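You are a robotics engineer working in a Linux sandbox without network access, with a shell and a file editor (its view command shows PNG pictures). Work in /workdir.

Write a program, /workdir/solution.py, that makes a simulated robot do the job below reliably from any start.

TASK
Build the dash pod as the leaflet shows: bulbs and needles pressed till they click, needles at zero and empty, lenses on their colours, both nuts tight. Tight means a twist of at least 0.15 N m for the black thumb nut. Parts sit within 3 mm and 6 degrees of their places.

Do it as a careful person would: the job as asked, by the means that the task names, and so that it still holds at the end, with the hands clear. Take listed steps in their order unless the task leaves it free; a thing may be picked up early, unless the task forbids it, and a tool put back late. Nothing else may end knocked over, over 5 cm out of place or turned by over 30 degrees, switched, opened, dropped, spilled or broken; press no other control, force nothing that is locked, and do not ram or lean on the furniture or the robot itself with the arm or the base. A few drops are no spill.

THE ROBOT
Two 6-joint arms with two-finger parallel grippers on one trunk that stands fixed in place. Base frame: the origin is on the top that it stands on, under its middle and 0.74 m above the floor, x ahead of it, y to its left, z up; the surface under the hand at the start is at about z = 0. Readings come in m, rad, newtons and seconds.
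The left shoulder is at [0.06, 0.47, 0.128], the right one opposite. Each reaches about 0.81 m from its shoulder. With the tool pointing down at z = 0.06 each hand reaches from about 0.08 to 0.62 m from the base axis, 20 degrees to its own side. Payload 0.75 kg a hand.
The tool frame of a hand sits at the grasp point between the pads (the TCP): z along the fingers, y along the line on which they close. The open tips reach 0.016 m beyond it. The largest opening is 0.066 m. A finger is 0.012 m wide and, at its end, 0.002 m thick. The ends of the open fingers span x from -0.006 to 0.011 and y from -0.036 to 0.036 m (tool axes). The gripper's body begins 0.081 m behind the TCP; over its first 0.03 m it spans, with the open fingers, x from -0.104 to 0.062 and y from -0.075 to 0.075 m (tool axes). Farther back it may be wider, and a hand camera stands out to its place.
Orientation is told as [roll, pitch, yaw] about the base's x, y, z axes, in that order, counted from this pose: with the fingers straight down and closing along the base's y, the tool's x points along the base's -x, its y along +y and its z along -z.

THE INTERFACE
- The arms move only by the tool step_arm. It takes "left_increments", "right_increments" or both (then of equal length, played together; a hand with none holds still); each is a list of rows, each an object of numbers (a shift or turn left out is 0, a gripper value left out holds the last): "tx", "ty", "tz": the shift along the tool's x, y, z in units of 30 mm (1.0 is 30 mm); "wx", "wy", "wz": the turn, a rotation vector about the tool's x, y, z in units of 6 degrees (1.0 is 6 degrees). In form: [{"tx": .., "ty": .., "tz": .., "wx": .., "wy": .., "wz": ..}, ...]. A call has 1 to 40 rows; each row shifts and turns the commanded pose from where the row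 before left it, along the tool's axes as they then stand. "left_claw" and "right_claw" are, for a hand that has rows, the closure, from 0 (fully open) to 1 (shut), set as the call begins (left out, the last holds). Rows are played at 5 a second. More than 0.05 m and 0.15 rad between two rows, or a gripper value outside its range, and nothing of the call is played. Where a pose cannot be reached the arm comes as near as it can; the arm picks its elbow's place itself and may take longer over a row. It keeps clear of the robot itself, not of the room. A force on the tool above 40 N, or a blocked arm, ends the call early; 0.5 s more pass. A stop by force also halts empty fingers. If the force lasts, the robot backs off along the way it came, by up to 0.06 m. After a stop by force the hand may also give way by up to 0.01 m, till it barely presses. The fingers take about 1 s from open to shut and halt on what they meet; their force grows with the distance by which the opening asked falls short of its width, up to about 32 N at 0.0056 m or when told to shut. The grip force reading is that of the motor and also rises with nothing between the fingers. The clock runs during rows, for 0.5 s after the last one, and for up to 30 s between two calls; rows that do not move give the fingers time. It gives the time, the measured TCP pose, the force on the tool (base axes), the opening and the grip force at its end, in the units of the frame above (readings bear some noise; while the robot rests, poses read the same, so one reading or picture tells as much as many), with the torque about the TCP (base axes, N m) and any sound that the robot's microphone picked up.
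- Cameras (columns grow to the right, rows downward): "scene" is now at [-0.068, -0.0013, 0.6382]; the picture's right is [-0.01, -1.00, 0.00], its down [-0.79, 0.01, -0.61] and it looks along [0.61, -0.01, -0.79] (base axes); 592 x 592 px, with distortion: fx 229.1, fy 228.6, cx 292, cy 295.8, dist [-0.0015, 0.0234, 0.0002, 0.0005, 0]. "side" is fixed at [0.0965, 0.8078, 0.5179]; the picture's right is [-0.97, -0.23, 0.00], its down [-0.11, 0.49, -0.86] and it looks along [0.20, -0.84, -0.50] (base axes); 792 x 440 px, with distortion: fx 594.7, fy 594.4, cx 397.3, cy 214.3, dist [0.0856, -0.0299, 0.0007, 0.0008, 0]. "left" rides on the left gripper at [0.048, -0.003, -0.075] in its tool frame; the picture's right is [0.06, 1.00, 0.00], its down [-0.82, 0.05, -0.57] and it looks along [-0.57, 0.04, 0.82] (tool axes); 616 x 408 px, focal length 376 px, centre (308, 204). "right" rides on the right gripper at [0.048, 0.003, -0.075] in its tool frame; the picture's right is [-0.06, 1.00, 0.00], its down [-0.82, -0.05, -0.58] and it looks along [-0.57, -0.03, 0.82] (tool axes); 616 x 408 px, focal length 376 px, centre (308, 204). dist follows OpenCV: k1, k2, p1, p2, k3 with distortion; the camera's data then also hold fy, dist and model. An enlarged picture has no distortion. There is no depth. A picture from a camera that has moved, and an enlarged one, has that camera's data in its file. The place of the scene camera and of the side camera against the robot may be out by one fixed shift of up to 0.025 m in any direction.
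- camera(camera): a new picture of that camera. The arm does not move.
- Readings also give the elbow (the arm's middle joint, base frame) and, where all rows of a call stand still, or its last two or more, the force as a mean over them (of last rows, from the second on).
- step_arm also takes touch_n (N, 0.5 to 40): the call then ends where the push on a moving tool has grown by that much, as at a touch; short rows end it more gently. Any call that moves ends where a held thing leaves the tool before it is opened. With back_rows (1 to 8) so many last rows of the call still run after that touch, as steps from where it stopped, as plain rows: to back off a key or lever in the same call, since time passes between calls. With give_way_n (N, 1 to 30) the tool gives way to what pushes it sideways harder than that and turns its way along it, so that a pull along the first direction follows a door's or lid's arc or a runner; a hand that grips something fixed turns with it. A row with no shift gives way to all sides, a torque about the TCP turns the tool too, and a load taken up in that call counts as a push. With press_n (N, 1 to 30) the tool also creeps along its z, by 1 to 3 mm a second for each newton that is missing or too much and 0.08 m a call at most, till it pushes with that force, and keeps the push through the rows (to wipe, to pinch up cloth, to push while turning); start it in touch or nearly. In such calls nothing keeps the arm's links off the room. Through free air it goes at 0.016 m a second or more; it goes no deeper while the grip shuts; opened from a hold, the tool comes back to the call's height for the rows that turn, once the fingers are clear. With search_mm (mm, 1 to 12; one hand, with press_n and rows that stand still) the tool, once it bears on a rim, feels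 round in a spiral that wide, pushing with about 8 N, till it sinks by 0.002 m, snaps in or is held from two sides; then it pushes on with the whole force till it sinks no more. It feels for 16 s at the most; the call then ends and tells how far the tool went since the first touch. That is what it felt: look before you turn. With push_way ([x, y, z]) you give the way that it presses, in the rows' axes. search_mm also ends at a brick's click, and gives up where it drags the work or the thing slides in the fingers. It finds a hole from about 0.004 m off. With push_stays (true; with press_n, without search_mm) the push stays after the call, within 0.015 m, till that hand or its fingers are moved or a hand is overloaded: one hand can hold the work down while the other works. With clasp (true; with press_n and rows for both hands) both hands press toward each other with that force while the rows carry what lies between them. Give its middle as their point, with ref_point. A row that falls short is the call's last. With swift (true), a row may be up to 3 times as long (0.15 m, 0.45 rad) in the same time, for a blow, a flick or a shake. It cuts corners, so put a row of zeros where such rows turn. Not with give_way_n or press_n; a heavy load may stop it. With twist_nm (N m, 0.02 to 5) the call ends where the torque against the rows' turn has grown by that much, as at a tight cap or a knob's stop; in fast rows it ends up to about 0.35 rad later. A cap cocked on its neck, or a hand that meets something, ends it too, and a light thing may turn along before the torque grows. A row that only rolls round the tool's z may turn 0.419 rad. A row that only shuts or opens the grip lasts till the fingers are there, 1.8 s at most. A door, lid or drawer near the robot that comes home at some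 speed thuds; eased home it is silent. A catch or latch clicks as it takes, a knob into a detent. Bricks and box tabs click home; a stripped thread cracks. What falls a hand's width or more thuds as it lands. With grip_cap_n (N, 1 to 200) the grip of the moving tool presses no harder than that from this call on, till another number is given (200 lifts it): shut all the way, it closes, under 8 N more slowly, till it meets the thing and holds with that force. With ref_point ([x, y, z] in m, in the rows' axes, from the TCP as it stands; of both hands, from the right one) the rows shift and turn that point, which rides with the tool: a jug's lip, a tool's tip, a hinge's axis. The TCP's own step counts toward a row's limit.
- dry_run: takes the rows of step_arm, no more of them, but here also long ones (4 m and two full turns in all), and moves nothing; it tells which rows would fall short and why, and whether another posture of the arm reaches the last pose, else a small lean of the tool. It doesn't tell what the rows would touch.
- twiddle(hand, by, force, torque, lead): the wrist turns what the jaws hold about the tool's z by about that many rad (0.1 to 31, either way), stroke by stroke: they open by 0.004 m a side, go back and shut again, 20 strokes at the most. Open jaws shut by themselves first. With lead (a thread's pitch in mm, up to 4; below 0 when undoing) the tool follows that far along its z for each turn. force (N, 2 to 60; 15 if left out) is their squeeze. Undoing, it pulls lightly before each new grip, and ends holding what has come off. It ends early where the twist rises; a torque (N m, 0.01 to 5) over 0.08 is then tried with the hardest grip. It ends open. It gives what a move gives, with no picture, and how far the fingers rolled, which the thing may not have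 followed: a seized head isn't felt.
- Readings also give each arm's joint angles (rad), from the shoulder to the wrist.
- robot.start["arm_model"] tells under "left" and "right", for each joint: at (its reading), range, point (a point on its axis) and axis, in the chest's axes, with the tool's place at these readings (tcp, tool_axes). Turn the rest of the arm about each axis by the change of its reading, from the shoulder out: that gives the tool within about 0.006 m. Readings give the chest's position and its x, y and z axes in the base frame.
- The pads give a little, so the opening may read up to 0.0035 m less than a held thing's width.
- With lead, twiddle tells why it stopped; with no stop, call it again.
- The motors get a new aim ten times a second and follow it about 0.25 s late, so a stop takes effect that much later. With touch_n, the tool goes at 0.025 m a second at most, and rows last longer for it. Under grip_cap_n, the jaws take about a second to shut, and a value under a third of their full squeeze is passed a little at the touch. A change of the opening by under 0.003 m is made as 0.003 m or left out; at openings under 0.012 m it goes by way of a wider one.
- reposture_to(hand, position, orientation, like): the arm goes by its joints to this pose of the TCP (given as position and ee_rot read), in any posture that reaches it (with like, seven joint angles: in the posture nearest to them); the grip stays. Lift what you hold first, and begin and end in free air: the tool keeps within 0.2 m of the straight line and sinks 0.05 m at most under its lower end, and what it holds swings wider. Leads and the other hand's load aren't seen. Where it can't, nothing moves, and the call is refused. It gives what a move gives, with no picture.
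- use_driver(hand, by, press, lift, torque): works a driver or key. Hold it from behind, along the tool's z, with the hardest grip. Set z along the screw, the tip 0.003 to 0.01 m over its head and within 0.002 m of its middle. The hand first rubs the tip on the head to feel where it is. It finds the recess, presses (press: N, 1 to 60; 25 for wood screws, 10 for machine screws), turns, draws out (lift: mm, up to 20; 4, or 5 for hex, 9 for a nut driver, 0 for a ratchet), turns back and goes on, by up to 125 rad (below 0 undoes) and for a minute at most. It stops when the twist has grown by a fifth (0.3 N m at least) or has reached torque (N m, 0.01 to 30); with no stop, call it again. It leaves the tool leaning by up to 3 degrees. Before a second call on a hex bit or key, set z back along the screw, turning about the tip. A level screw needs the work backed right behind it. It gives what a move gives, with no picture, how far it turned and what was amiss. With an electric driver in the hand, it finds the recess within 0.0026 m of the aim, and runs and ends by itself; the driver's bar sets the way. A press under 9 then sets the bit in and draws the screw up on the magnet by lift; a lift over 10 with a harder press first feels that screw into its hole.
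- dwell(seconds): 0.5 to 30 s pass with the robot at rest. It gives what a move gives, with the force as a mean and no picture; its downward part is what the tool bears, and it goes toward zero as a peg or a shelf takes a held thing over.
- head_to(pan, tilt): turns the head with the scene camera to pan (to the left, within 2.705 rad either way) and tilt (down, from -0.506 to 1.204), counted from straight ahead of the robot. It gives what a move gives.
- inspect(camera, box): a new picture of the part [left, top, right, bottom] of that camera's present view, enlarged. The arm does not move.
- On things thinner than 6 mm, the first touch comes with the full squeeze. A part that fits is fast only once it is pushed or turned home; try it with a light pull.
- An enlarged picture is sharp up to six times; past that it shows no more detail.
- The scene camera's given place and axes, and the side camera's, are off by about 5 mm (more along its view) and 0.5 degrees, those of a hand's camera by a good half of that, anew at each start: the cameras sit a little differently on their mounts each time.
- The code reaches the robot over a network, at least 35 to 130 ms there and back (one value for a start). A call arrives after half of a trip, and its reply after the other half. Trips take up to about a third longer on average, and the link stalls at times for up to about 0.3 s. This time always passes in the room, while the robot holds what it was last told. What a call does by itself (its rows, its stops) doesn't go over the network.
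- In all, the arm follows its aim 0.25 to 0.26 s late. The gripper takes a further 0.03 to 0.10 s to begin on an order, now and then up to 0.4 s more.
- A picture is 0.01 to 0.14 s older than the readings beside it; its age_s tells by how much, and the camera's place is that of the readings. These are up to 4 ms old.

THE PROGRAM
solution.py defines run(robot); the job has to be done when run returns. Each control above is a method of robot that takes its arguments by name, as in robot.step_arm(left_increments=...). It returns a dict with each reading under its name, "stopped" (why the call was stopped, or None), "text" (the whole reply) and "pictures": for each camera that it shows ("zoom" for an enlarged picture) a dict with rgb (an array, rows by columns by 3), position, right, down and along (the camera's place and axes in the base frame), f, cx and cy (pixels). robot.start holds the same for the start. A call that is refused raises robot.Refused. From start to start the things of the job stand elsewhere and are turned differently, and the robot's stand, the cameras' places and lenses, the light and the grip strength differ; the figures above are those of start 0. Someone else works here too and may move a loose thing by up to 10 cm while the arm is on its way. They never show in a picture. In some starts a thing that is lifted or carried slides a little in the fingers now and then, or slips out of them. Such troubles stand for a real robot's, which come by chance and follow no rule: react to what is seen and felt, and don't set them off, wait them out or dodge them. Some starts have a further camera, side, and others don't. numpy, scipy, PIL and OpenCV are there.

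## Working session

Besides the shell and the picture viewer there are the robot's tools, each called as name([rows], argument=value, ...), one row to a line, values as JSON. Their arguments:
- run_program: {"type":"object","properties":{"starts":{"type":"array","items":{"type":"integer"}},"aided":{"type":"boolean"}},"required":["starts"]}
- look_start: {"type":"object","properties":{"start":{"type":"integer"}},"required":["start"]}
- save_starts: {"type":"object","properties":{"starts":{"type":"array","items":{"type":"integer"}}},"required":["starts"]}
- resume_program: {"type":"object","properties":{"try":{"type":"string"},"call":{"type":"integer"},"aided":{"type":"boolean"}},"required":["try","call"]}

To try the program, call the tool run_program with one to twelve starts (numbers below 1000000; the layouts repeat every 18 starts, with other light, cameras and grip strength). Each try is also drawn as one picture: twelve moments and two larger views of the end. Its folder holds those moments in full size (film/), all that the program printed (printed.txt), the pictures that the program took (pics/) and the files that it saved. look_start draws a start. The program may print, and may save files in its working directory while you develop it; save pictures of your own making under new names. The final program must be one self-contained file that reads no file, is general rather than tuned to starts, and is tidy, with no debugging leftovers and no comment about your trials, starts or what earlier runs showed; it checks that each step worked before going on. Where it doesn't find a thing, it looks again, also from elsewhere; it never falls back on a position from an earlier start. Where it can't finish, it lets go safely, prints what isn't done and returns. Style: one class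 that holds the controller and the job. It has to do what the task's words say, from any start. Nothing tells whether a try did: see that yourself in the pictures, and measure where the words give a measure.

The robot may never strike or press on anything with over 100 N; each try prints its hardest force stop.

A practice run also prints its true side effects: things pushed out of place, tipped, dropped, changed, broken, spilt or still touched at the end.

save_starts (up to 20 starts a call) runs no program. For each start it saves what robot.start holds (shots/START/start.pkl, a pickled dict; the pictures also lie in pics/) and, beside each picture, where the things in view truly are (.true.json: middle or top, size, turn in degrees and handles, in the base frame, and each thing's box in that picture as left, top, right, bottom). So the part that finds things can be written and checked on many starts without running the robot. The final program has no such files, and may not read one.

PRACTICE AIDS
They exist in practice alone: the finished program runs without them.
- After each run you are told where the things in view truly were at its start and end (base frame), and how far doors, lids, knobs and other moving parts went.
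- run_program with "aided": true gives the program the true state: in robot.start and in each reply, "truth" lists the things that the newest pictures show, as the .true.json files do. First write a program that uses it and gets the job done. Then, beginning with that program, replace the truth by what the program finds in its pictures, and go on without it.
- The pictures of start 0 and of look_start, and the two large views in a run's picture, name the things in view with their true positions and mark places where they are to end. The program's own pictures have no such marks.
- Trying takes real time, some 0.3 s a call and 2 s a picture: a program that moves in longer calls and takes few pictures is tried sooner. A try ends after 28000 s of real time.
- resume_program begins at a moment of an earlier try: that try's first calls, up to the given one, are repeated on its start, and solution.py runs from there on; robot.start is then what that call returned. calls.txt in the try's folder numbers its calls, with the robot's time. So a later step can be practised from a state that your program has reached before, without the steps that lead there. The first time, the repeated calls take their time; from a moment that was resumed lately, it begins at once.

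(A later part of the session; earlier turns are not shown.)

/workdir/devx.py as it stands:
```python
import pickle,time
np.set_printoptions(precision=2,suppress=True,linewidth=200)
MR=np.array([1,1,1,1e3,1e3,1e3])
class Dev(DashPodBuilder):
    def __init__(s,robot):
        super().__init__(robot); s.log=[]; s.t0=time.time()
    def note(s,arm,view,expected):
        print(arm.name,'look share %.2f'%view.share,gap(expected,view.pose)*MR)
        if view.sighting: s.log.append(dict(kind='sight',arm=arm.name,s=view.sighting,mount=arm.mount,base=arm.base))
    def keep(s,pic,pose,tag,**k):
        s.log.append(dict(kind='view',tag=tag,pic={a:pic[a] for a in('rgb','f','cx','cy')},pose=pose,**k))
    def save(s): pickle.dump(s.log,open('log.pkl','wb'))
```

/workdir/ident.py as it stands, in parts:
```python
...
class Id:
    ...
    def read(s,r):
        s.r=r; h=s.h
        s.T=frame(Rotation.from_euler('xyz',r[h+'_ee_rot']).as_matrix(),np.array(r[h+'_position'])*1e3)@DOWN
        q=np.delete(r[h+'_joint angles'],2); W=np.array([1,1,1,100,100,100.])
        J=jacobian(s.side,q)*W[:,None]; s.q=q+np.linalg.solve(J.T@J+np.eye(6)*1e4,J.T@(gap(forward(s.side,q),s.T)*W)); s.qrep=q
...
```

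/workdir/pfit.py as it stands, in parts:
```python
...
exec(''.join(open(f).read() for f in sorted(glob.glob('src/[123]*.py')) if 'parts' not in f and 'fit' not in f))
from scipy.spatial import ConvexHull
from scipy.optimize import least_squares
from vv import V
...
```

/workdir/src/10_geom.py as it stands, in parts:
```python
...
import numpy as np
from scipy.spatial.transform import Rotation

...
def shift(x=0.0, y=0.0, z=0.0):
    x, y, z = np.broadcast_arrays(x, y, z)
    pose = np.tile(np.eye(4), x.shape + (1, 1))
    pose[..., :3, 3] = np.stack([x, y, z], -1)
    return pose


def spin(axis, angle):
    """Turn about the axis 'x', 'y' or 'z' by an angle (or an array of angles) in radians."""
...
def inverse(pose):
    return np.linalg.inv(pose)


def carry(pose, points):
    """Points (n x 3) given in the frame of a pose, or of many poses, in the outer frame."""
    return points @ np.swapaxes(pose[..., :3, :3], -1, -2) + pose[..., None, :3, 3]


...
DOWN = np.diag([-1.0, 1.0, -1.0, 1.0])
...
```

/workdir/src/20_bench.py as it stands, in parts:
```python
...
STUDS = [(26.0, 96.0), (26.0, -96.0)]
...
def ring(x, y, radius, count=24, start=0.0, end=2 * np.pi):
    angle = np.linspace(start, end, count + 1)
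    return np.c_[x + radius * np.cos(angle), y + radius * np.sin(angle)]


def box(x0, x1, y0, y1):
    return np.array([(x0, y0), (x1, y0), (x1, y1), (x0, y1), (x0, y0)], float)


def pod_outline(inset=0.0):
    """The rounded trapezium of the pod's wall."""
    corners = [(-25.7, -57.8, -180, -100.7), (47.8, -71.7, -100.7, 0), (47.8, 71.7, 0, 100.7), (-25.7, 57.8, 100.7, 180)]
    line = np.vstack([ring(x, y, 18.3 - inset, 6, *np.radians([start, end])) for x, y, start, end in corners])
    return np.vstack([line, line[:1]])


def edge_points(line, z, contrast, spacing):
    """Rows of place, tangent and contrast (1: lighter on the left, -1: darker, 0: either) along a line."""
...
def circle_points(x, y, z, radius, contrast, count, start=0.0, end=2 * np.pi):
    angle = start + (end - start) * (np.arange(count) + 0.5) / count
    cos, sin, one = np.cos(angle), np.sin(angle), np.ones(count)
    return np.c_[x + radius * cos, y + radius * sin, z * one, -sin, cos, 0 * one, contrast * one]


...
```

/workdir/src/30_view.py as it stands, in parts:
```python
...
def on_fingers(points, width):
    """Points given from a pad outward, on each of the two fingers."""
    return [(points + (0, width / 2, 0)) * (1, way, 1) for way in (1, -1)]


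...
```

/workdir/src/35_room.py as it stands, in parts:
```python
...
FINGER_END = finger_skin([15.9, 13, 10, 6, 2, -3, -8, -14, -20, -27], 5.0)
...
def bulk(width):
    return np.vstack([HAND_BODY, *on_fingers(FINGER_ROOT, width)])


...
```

View /workdir/tmp/m.png

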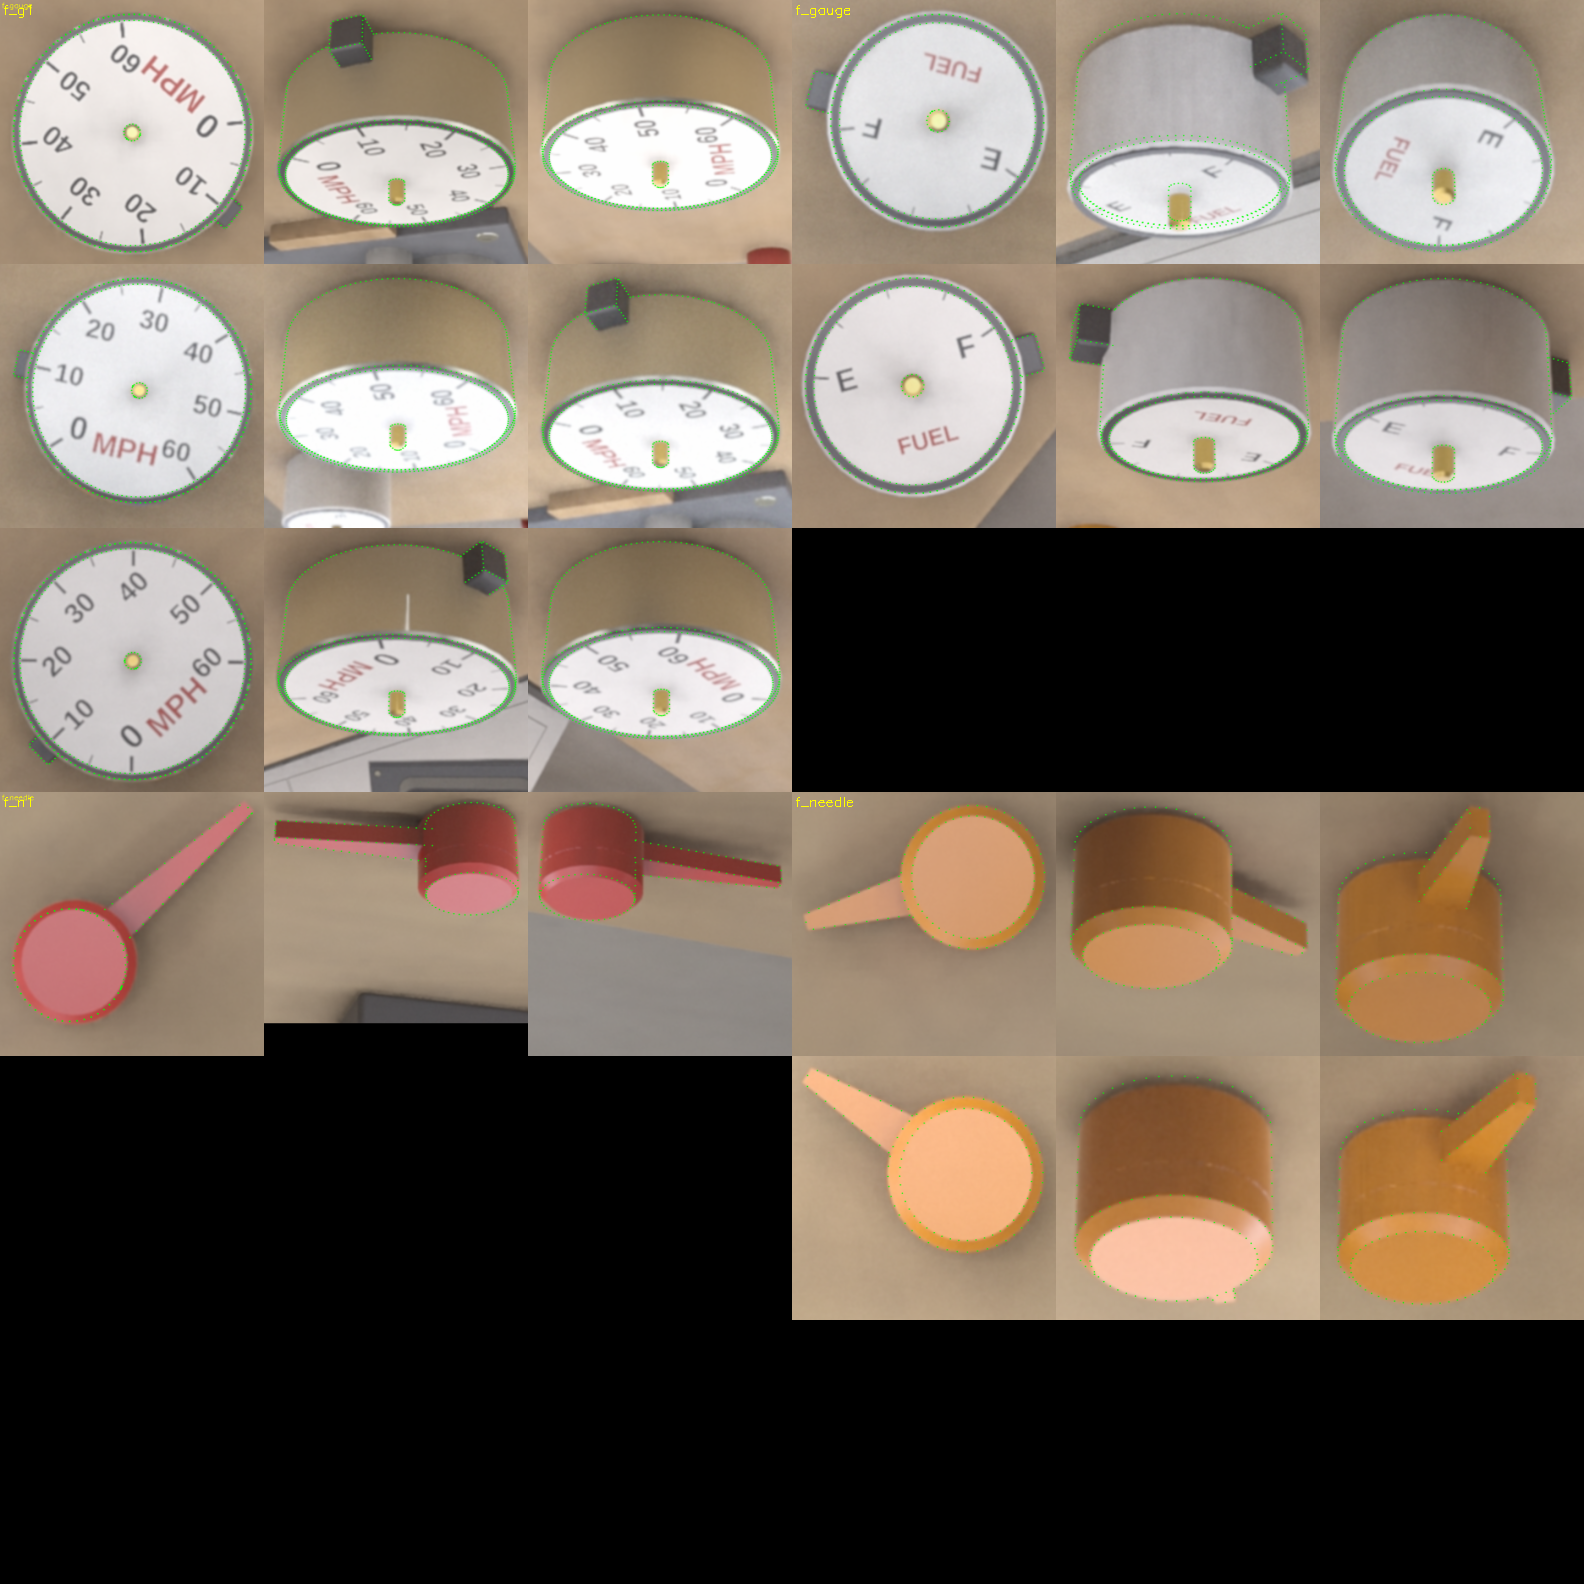

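```bash
cd /workdir
cat lay.py; python3 lay.py
```

```text
import json,glob,numpy as np
for s in range(18):
    T={}
    for f in glob.glob(f'shots/{s}/pics/*.true.json'):
        for t in json.load(open(f))['things']: T[(t['name'],tuple(t['centre']))]=t
    o=[]
    for (n,c),t in sorted(T.items()):
        n={'dash bulb':'b','black thumb nut':'nut','dash pod cover':'cov','speedometer':'spd','fuel gauge':'fuel','long needle':'LN','short needle':'SN'}.get(n,n[:3])
        o.append('%s(%d,%d,%d y%d%s)'%(n,*[round(x*1000) for x in c],t['yaw'],' T%d'%t['tilt'] if t['tilt'] else ''))
    print(s,' '.join(o))
0 nut(250,-285,19 y-90) nut(301,-282,19 y83) blu(315,150,27 y-90) b(196,265,12 y180 T180) b(216,93,18 y51 T90) b(223,147,18 y2 T90) b(250,215,25 y-90) b(275,292,18 y176 T90) cov(411,-248,34 y-90) fuel(457,352,23 y-56 T26) gre(337,254,27 y-94) LN(236,-131,17 y52) ora(315,202,27 y-90) red(383,328,27 y93) SN(255,-231,17 y-90) spd(410,183,27 y-90)
1 nut(251,-397,19 y119) nut(326,-400,19 y-128) blu(315,100,27 y-90) b(190,235,6 y162 T90) b(194,120,6 y147 T90) b(220,155,18 y167 T90) b(224,219,18 y-82 T90) b(235,66,18 y-105 T90) cov(411,-298,34 y-90) fuel(404,311,21 y-109 T18) gre(326,201,27 y-123) LN(217,-179,17 y140) ora(315,152,27 y-90) red(328,308,15 y-135) SN(251,-283,17 y-177) spd(440,111,27 y-140)
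2 nut(228,-321,19 y35) nut(321,-301,19 y-50) blu(295,82,27 y-2) b(145,200,6 y-34 T90) b(213,130,18 y27 T90) b(229,205,18 y13 T90) b(236,43,18 y123 T90) b(246,277,18 y8 T90) cov(411,-298,34 y-90) fuel(446,194,27 y-134) gre(361,221,27 y21) LN(211,-144,17 y-142) ora(330,178,27 y-50) red(290,251,27 y-5) SN(260,-225,17 y-48) spd(426,112,27 y89)
3 nut(255,-205,19 y11) nut(309,-183,19 y-175) blu(311,240,27 y27) b(201,314,6 y-154 T90) b(215,265,18 y45 T90) b(224,207,18 y-23 T90) b(250,275,25 y-90) b(256,428,18 y-86 T90) cov(447,-243,31 y4 T7) fuel(403,436,27 y-60) gre(345,353,27 y-5) LN(171,17,5 y-56) ora(315,302,27 y-90) red(307,466,10 y2 T90) SN(255,-69,17 y-150) spd(410,283,27 y-90)
4 nut(259,-282,19 y44) nut(305,-299,19 y-37) blu(315,200,27 y-90) b(213,181,18 y-2 T90) b(214,267,18 y51 T90) b(219,318,18 y15 T90) b(249,383,18 y1 T90) b(278,248,18 y-123 T90) cov(411,-198,34 y-90) fuel(448,310,27 y88) gre(330,313,27 y5) LN(249,-124,17 y-90) ora(315,252,27 y-90) red(368,413,10 y1 T90) SN(286,-166,17 y-90) spd(410,233,27 y-90)
5 nut(202,-204,19 y-130) nut(255,-255,19 y-90) blu(258,214,27 y-136) b(166,272,18 y-67 T90) b(168,159,18 y28 T90) b(199,363,18 y-89 T90) b(200,225,25 y-90) b(217,406,6 y-127 T90) cov(398,-276,32 y176 T6) fuel(384,362,27 y-37) gre(326,342,27 y-165) LN(171,-88,17 y118) ora(249,276,27 y51) red(298,421,10 y-4 T90) SN(216,-113,17 y-111) spd(343,232,27 y-172)
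6 nut(265,-233,19 y-69) nut(310,-227,19 y77) blu(315,200,27 y-90) b(220,285,18 y-87 T90) b(250,225,25 y-90) b(250,305,25 y-90) b(263,376,18 y1 T90) b(273,153,18 y10 T90) cov(411,-198,34 y-90) fuel(437,316,27 y104) gre(383,310,27 y115) LN(255,-98,17 y-177) ora(315,252,27 y-90) red(374,363,27 y79) SN(255,-181,17 y-90) spd(420,230,27 y-36)
7 nut(191,-266,12 y88 T90) nut(321,-339,19 y-111) blu(315,150,27 y-90) b(227,161,18 y8 T90) b(250,135,25 y-90) b(250,215,25 y-90) b(250,255,25 y-90) b(250,295,25 y-90) cov(411,-248,34 y-90) fuel(292,337,27 y-98) gre(424,260,27 y-6) LN(251,-147,17 y-171) ora(314,231,27 y79) red(417,334,27 y-154) SN(288,-247,17 y139) spd(410,183,27 y-90)
8 nut(216,-289,19 y162) nut(318,-282,19 y174) blu(315,200,27 y-90) b(213,174,18 y4 T90) b(224,268,18 y13 T90) b(242,381,18 y22 T90) b(250,225,25 y-90) b(250,305,25 y-90) cov(411,-198,34 y-90) fuel(427,378,27 y178) gre(334,289,27 y158) LN(249,-124,17 y-90) ora(315,252,27 y-90) red(330,405,15 y127) SN(255,-181,17 y-90) spd(446,212,27 y149)
9 nut(139,-346,19 y180) nut(207,-269,19 y9) blu(215,150,27 y-90) b(99,173,6 y155 T90) b(103,336,6 y8 T90) b(120,236,18 y54 T90) b(150,135,25 y-90) b(175,185,18 y55 T90) cov(311,-248,34 y-90) fuel(361,341,27 y135) gre(265,251,27 y66) LN(149,-174,17 y-90) ora(215,202,27 y-90) red(287,312,27 y-104) SN(189,-199,17 y95) spd(291,162,27 y-134)
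10 nut(242,-357,19 y-1) nut(295,-330,19 y-48) blu(315,150,27 y-90) b(196,322,6 y24 T90) b(218,176,18 y77 T90) b(225,125,18 y6 T90) b(272,269,18 y1 T90) b(273,211,18 y-23 T90) cov(411,-248,34 y-90) fuel(508,283,21 y-131 T21) gre(326,240,27 y-112) LN(186,-208,5 y97 T180) ora(315,202,27 y-90) red(380,332,27 y27) SN(266,-195,17 y41) spd(430,166,27 y51)
11 nut(212,-184,19 y-150) nut(312,-233,19 y136) blu(315,250,27 y-90) b(165,350,6 y146 T90) b(227,277,18 y23 T90) b(245,433,18 y-37 T90) b(273,311,18 y40 T90) b(276,377,18 y-45 T90) cov(411,-148,34 y-90) fuel(505,405,21 y-93 T24) gre(320,392,27 y-47) LN(216,-67,17 y-26) ora(357,339,27 y-175) red(291,467,10 y0 T90) SN(277,-147,17 y-162) spd(381,263,27 y-22)
12 nut(200,-285,19 y-90) nut(255,-305,19 y-90) blu(265,150,27 y-90) b(172,192,18 y33 T90) b(200,175,25 y-90) b(200,255,25 y-90) b(212,348,6 y-177 T90) b(228,145,18 y75 T90) cov(347,-270,34 y90) fuel(433,355,22 y72 T21) gre(287,283,27 y34) LN(140,-74,5 y21) ora(253,224,27 y-163) red(326,338,27 y118) SN(207,-147,17 y99) spd(345,200,27 y-108)
13 nut(192,-326,12 y96 T90) nut(323,-446,7 y3 T180) blu(315,100,27 y-90) b(193,86,6 y150 T90) b(200,107,9 y152 T126) b(250,165,25 y-90) b(250,205,25 y-90) b(278,261,18 y9 T90) cov(493,-369,31 y9 T6) fuel(385,263,27 y145) gre(302,217,27 y-67) LN(193,-189,5 y-7) ora(315,152,27 y-90) red(315,256,27 y-90) SN(285,-252,17 y111) spd(433,114,27 y-81)
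14 nut(214,-283,19 y-83) nut(326,-350,19 y-153) blu(315,150,27 y-90) b(217,91,18 y-2 T90) b(217,360,6 y65 T90) b(250,175,25 y-90) b(250,215,25 y-90) b(250,255,25 y-90) cov(411,-248,34 y-90) fuel(449,295,27 y80) gre(354,287,27 y98) LN(249,-174,17 y-90) ora(304,211,27 y138) red(394,306,27 y-157) SN(278,-217,17 y131) spd(395,186,27 y20)
15 nut(167,-256,19 y-29) nut(255,-218,19 y32) blu(265,200,27 y-90) b(175,228,18 y74 T90) b(192,139,18 y-77 T90) b(200,265,25 y-90) b(200,305,25 y-90) b(211,368,18 y57 T90) cov(361,-198,34 y-90) fuel(428,404,22 y-79 T23) gre(357,332,27 y-41) LN(206,-109,17 y22) ora(265,252,27 y-90) red(317,356,27 y179) SN(205,-181,17 y-90) spd(360,233,27 y-90)
16 nut(241,-380,19 y34) nut(319,-403,19 y50) blu(303,116,27 y20) b(226,134,18 y-42 T90) b(236,309,6 y82 T90) b(250,85,25 y-90) b(250,125,25 y-90) b(250,205,25 y-90) cov(411,-298,34 y-90) fuel(370,234,27 y163) gre(294,193,27 y-132) LN(249,-210,17 y60) ora(315,152,27 y-90) red(349,289,27 y32) SN(244,-296,17 y-140) spd(410,133,27 y-90)
17 nut(124,-274,19 y-154) nut(229,-303,19 y-92) blu(191,138,27 y32) b(78,306,6 y-133 T90) b(92,157,6 y-167 T90) b(113,114,18 y61 T90) b(150,175,25 y-90) b(160,372,6 y175 T90) cov(311,-248,34 y-90) fuel(409,335,21 y73 T22) gre(266,253,27 y-165) LN(137,-166,17 y85) ora(215,202,27 y-90) red(222,360,15 y-60) SN(174,-230,17 y81) spd(351,212,27 y176)
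```

```bash
cd /workdir && cat > src/37_parts.py <<'E'
# ---------------------------------------------------------------- the parts

def turned(profile, x=0.0, y=0.0):
    """Corners of a round solid with this profile of radii and heights."""
    return np.vstack([np.c_[ring(x, y, radius, 40)[:-1], np.full(40, z)] for radius, z in profile])


def prism(outline, low, high):
    return np.vstack([np.c_[outline, np.full(len(outline), z)] for z in (low, high)])


def outside(planes, points):
    """About how far points lie outside a convex solid."""
    return (points @ planes[:, :3].T + planes[:, 3]).max(-1)


def pierced(planes, points, rays):
    """How far along their rays points enter a convex solid, and how far along they leave it."""
    rate = rays @ planes[:, :3].T
    far = -(points @ planes[:, :3].T + planes[:, 3]) / np.where(np.abs(rate) < 1e-9, 1e-9, rate)
    return np.where(rate <= -1e-9, far, -np.inf).max(-1), np.where(rate > -1e-9, far, np.inf).min(-1)


def solid(corners, colour, spacing):
    """A convex piece: its planes, its edges with the normals on either side, and dots on its faces."""
    hull, edges = ConvexHull(corners), []
    normals = hull.equations[:, :3]
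    for i, (triangle, neighbours) in enumerate(zip(hull.simplices, hull.neighbors)):
        for k, j in enumerate(neighbours):
            if i < j and normals[i] @ normals[j] < 0.9999:
                rows = edge_points(corners[np.delete(triangle, k)], None, 0, spacing)
                edges.append(np.c_[rows, np.tile(np.r_[normals[i], normals[j], normals[i] @ normals[j] < 0.8], (len(rows), 1))])
    triangles = corners[hull.simplices]
    areas = np.cumsum(np.linalg.norm(np.cross(*np.moveaxis(triangles[:, 1:] - triangles[:, :1], 1, 0)), axis=1) / 2)
    faces = np.searchsorted(areas, np.arange(0, areas[-1], 2 * spacing ** 2))
    shares = np.random.default_rng(0).dirichlet(np.ones(3), len(faces))
    return Record(corners=corners, planes=np.unique(hull.equations.round(6), axis=0), edges=np.vstack(edges),
                  dots=np.c_[(triangles[faces] * shares[..., None]).sum(1), normals[faces]], colour=colour)


def printed(edges, up=1):
    """Edges that lie on a part's top face, or on its bottom face."""
    return np.c_[edges, np.tile((0, 0, up, 0, 0, up, 1), (len(edges), 1))]


def make_kind(name, shapes, marks, spacing, **facts):
    """A kind of part, with its origin in the middle of its underside.

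    width, band and pivot: how wide it is where it is pinched, between which heights, and round which axis.
    mouth: how far above its seat it first meets what it fits on.
    """
    pieces = [solid(corners, colour, spacing) for corners, colour in shapes]
    corners = np.vstack([piece.corners for piece in pieces])
    kind = Record(name=name, pieces=pieces, edges=np.vstack([piece.edges for piece in pieces] + marks),
                  skin=np.vstack([corners[::3]] + [piece.dots[::6, :3] for piece in pieces]),
                  middle=(corners.min(0) + corners.max(0)) / 2, size=np.ptp(corners, axis=0).max(),
                  **{'pivot': (0.0, 0.0), 'round': False, 'clicks': False, **facts})
    kind.grasps, kind.grasp_costs = grasp_table(kind)
    return kind


def bulb_kind():
    shapes = [(turned([(3, 0), (4, 1), (4, 7)]), 'metal'), (turned([(5.85, 7), (5.85, 16)]), 'white'),
              (turned([(5.75, 16), (5.75, 19), (5.07, 21.8), (3.5, 23.5), (0.3, 24.4)]), 'yellow')]
    return make_kind('bulb', shapes, [], 1.2, width=11.7, band=(7, 18), mouth=7.0, round=True, clicks=True)


def lens_kind(colour):
    shapes = [(turned([(10.5, 0), (10.5, 28), (9, 30.5)]), colour)]
    marks = [printed(circle_points(0, 0, 0, 8.3, -1, 30), -1)]
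    return make_kind(colour + ' lens', shapes, marks, 1.8, width=21.0, band=(2, 28), mouth=25.0, round=True)


def gauge_kind(name, radius, colour, ticks):
    shapes = [(turned([(radius - 0.15, 0), (radius - 0.15, 23.2)]), colour),
              (turned([(radius - 2.1, 23.2), (radius - 2.1, 23.7)]), 'white'),
              (turned([(2, 23.7), (2, 29), (1.5, 29.5)]), 'brass'),
              (prism(box(radius - 1, radius + 6, -3.8, 3.8), 0, 8.1), 'black')]
    marks = [printed(circle_points(0, 0, 23.7, radius - 2.1, 1, 60))]
    for tick in np.radians(ticks):
        line = carry(spin('z', tick), np.c_[box(radius - 5.2, radius - 2.6, -0.4, 0.4), np.full(5, 23.7)])
        marks += [printed(edge_points(line[i:i + 2], None, -1, 0.8)) for i in (0, 2)]
    return make_kind(name, shapes, marks, radius / 10, width=2.0 * radius, band=(1, 23), mouth=12.0)


def needle_kind(name, length, colour):
    blade = np.array([(5, -2.06), (length, -0.75), (length, 0.75), (5, 2.06)])
    shapes = [(turned([(6.5, 0), (6.5, 9), (5.5, 10)]), colour), (prism(blade, 2, 4.6), colour)]
    return make_kind(name, shapes, [], 1.0, width=13.0, band=(0, 9), mouth=6.0, clicks=True)


def nut_kind():
    shapes = [(turned([(9.4, 0), (9.4, 3)]), 'black'), (turned([(11.4, 3), (11.9, 3.6), (11.9, 13.2), (11.2, 14)]), 'black')]
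    marks = [printed(circle_points(0, 0, 0, 4.35, -1, 24), -1), printed(circle_points(0, 0, 13.4, 4.35, -1, 24))]
    return make_kind('nut', shapes, marks, 1.5, width=24.0, band=(3.5, 13), mouth=2.0, round=True)


def cover_kind():
    shapes = [(prism(pod_outline(0.3), 0, 30), 'black'), (prism(box(61.2, 65.8, -54.6, 54.6), 30, 43.7), 'black')]
    shapes += [(turned([(9.2, 0), (9.2, 27.3)], x, y), 'black') for x, y in STUDS]
    marks = [printed(circle_points(x, y, 27.3, 4.7, -1, 16)) for x, y in STUDS]
    return make_kind('cover', shapes, marks, 4.0, width=4.6, band=(31, 43), mouth=36.0, pivot=(63.5, 0.0))


E
cat > src/36_grasp.py <<'E'
# ---------------------------------------------------------------- grasps

TIP, PAD_MIDDLE, PLAY = 15.9, 3.4, 3.0
TURNS = np.radians(np.arange(0, 360, 15))
LEANS = np.radians([lean * way + end for end in (0, 180) for lean in (0, 10, 20, 30, 38, 45, 52)
                    for way in (1, -1) if lean or way == 1])


def opening(kind):
    """How wide the fingers stand before they take a part and after they let it go."""
    return min(66.0, max(kind.width + 2 * PLAY, 14.0))


def grasp_table(kind):
    """Tool poses in a part's frame, by turn about its axis and by variant, and how poorly each holds it."""
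    low, high = kind.band
    heights = np.linspace(low + 2.5, high - 2.5, 3 if high - low < 15 else 4)
    lean, height, depth = (values.ravel() for values in np.meshgrid(LEANS, heights, (1.5, 4.5), indexing='ij'))
    across = np.where((lean == 0) & (kind.name == 'nut'), 0.0, PAD_MIDDLE)
    variants = shift(z=height) @ spin('y', lean) @ DOWN @ shift(-across, 0.0, depth - TIP)
    line = carry(inverse(variants), np.linspace((0, 0, low), (0, 0, high), int(2 * (high - low))))
    back = TIP - line[..., 2]
    touch = 0.5 * ((back > 0) & (back < 12) & (np.abs(line[..., 0] - PAD_MIDDLE) < 5 + 0.2 * back)).sum(1)
    costs = np.where(touch >= 4, 12 / np.maximum(touch, 1), np.inf) + 0.1 * (4.5 - depth)
    grasps = shift(*kind.pivot) @ spin('z', TURNS)[:, None] @ variants
    costs = np.tile(costs, (len(TURNS), 1))
    if kind.name == 'cover':
        costs[np.abs(np.cos(TURNS)) > 0.01] = np.inf
        costs[:, np.cos(lean) < 0] = np.inf
    fingers = np.vstack([finger for width in (opening(kind), kind.width + 1) for finger in on_fingers(FINGER_END[::2], width)])
    for piece in kind.pieces:
        if piece.corners[:, 0].max() > kind.width / 2 + 1 and piece.corners[:, 2].max() < 31:
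            for turn in range(len(TURNS)):
                alive = np.flatnonzero(np.isfinite(costs[turn]))
                gaps = outside(piece.planes, carry(grasps[turn, alive], fingers)).min(1, initial=9.0)
                costs[turn, alive] += np.where(gaps > 1.0, 1.5 / np.maximum(gaps, 1.0), np.inf)
    return grasps, costs


E
python3 - <<'E'
s=open('/workdir/src/10_geom.py').read()
s=s.replace("from scipy.spatial.transform","from scipy.spatial import ConvexHull\nfrom scipy.spatial.transform")
open('/workdir/src/10_geom.py','w').write(s)
E
cat > t.py <<'E'
import glob,time
t=time.time()
exec(''.join(open(f).read() for f in sorted(glob.glob('src/*.py')))+open('devx.py').read()); print(time.time()-t, len(FINGER_END),len(bulk(20)))
for f in (bulb_kind,lambda:lens_kind('red'),lambda:gauge_kind('s',30,'brass',[45,0]),lambda:needle_kind('n',26,'red'),nut_kind,cover_kind):
    t=time.time(); k=f(); print(k.name,time.time()-t,k.edges.shape,k.skin.shape,sum(len(p.dots) for p in k.pieces),k.grasps.shape,np.isfinite(k.grasp_costs).sum(1),k.grasp_costs.min())
E
python3 t.py
```

```text
0.4487788677215576 136 320
bulb 0.03725600242614746 (1200, 14) (206, 3) 424 (24, 156, 4, 4) [156 156 156 156 156 156 156 156 156 156 156 156 156 156 156 156 156 156 156 156 156 156 156 156] 1.0909090909090908
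red lens 0.017257213592529297 (790, 14) (108, 3) 405 (24, 208, 4, 4) [208 208 208 208 208 208 208 208 208 208 208 208 208 208 208 208 208 208 208 208 208 208 208 208] 0.7272727272727273
s 0.14332962036132812 (776, 14) (240, 3) 854 (24, 208, 4, 4) [208 208 208 208 178  97  48  93 167 208 208 208 208 208 208 208 167  93  48  97 178 208 208 208] 0.8939393939393939
n 0.12069153785705566 (622, 14) (118, 3) 446 (24, 156, 4, 4) [156 156  98  63  18  20  14  26  13  55 100 156 156 156 100  55  13  26  14  20  18  63  98 156] 1.6040828029003684
nut 0.021868467330932617 (688, 14) (170, 3) 530 (24, 156, 4, 4) [156 156 156 156 156 156 156 156 156 156 156 156 156 156 156 156 156 156 156 156 156 156 156 156] 1.263157894736842
cover 0.06244254112243652 (1238, 14) (388, 3) 1868 (24, 156, 4, 4) [ 0  0  0  0  0  0 56  0  0  0  0  0  0  0  0  0  0  0 56  0  0  0  0  0] 1.8431144821201966
```

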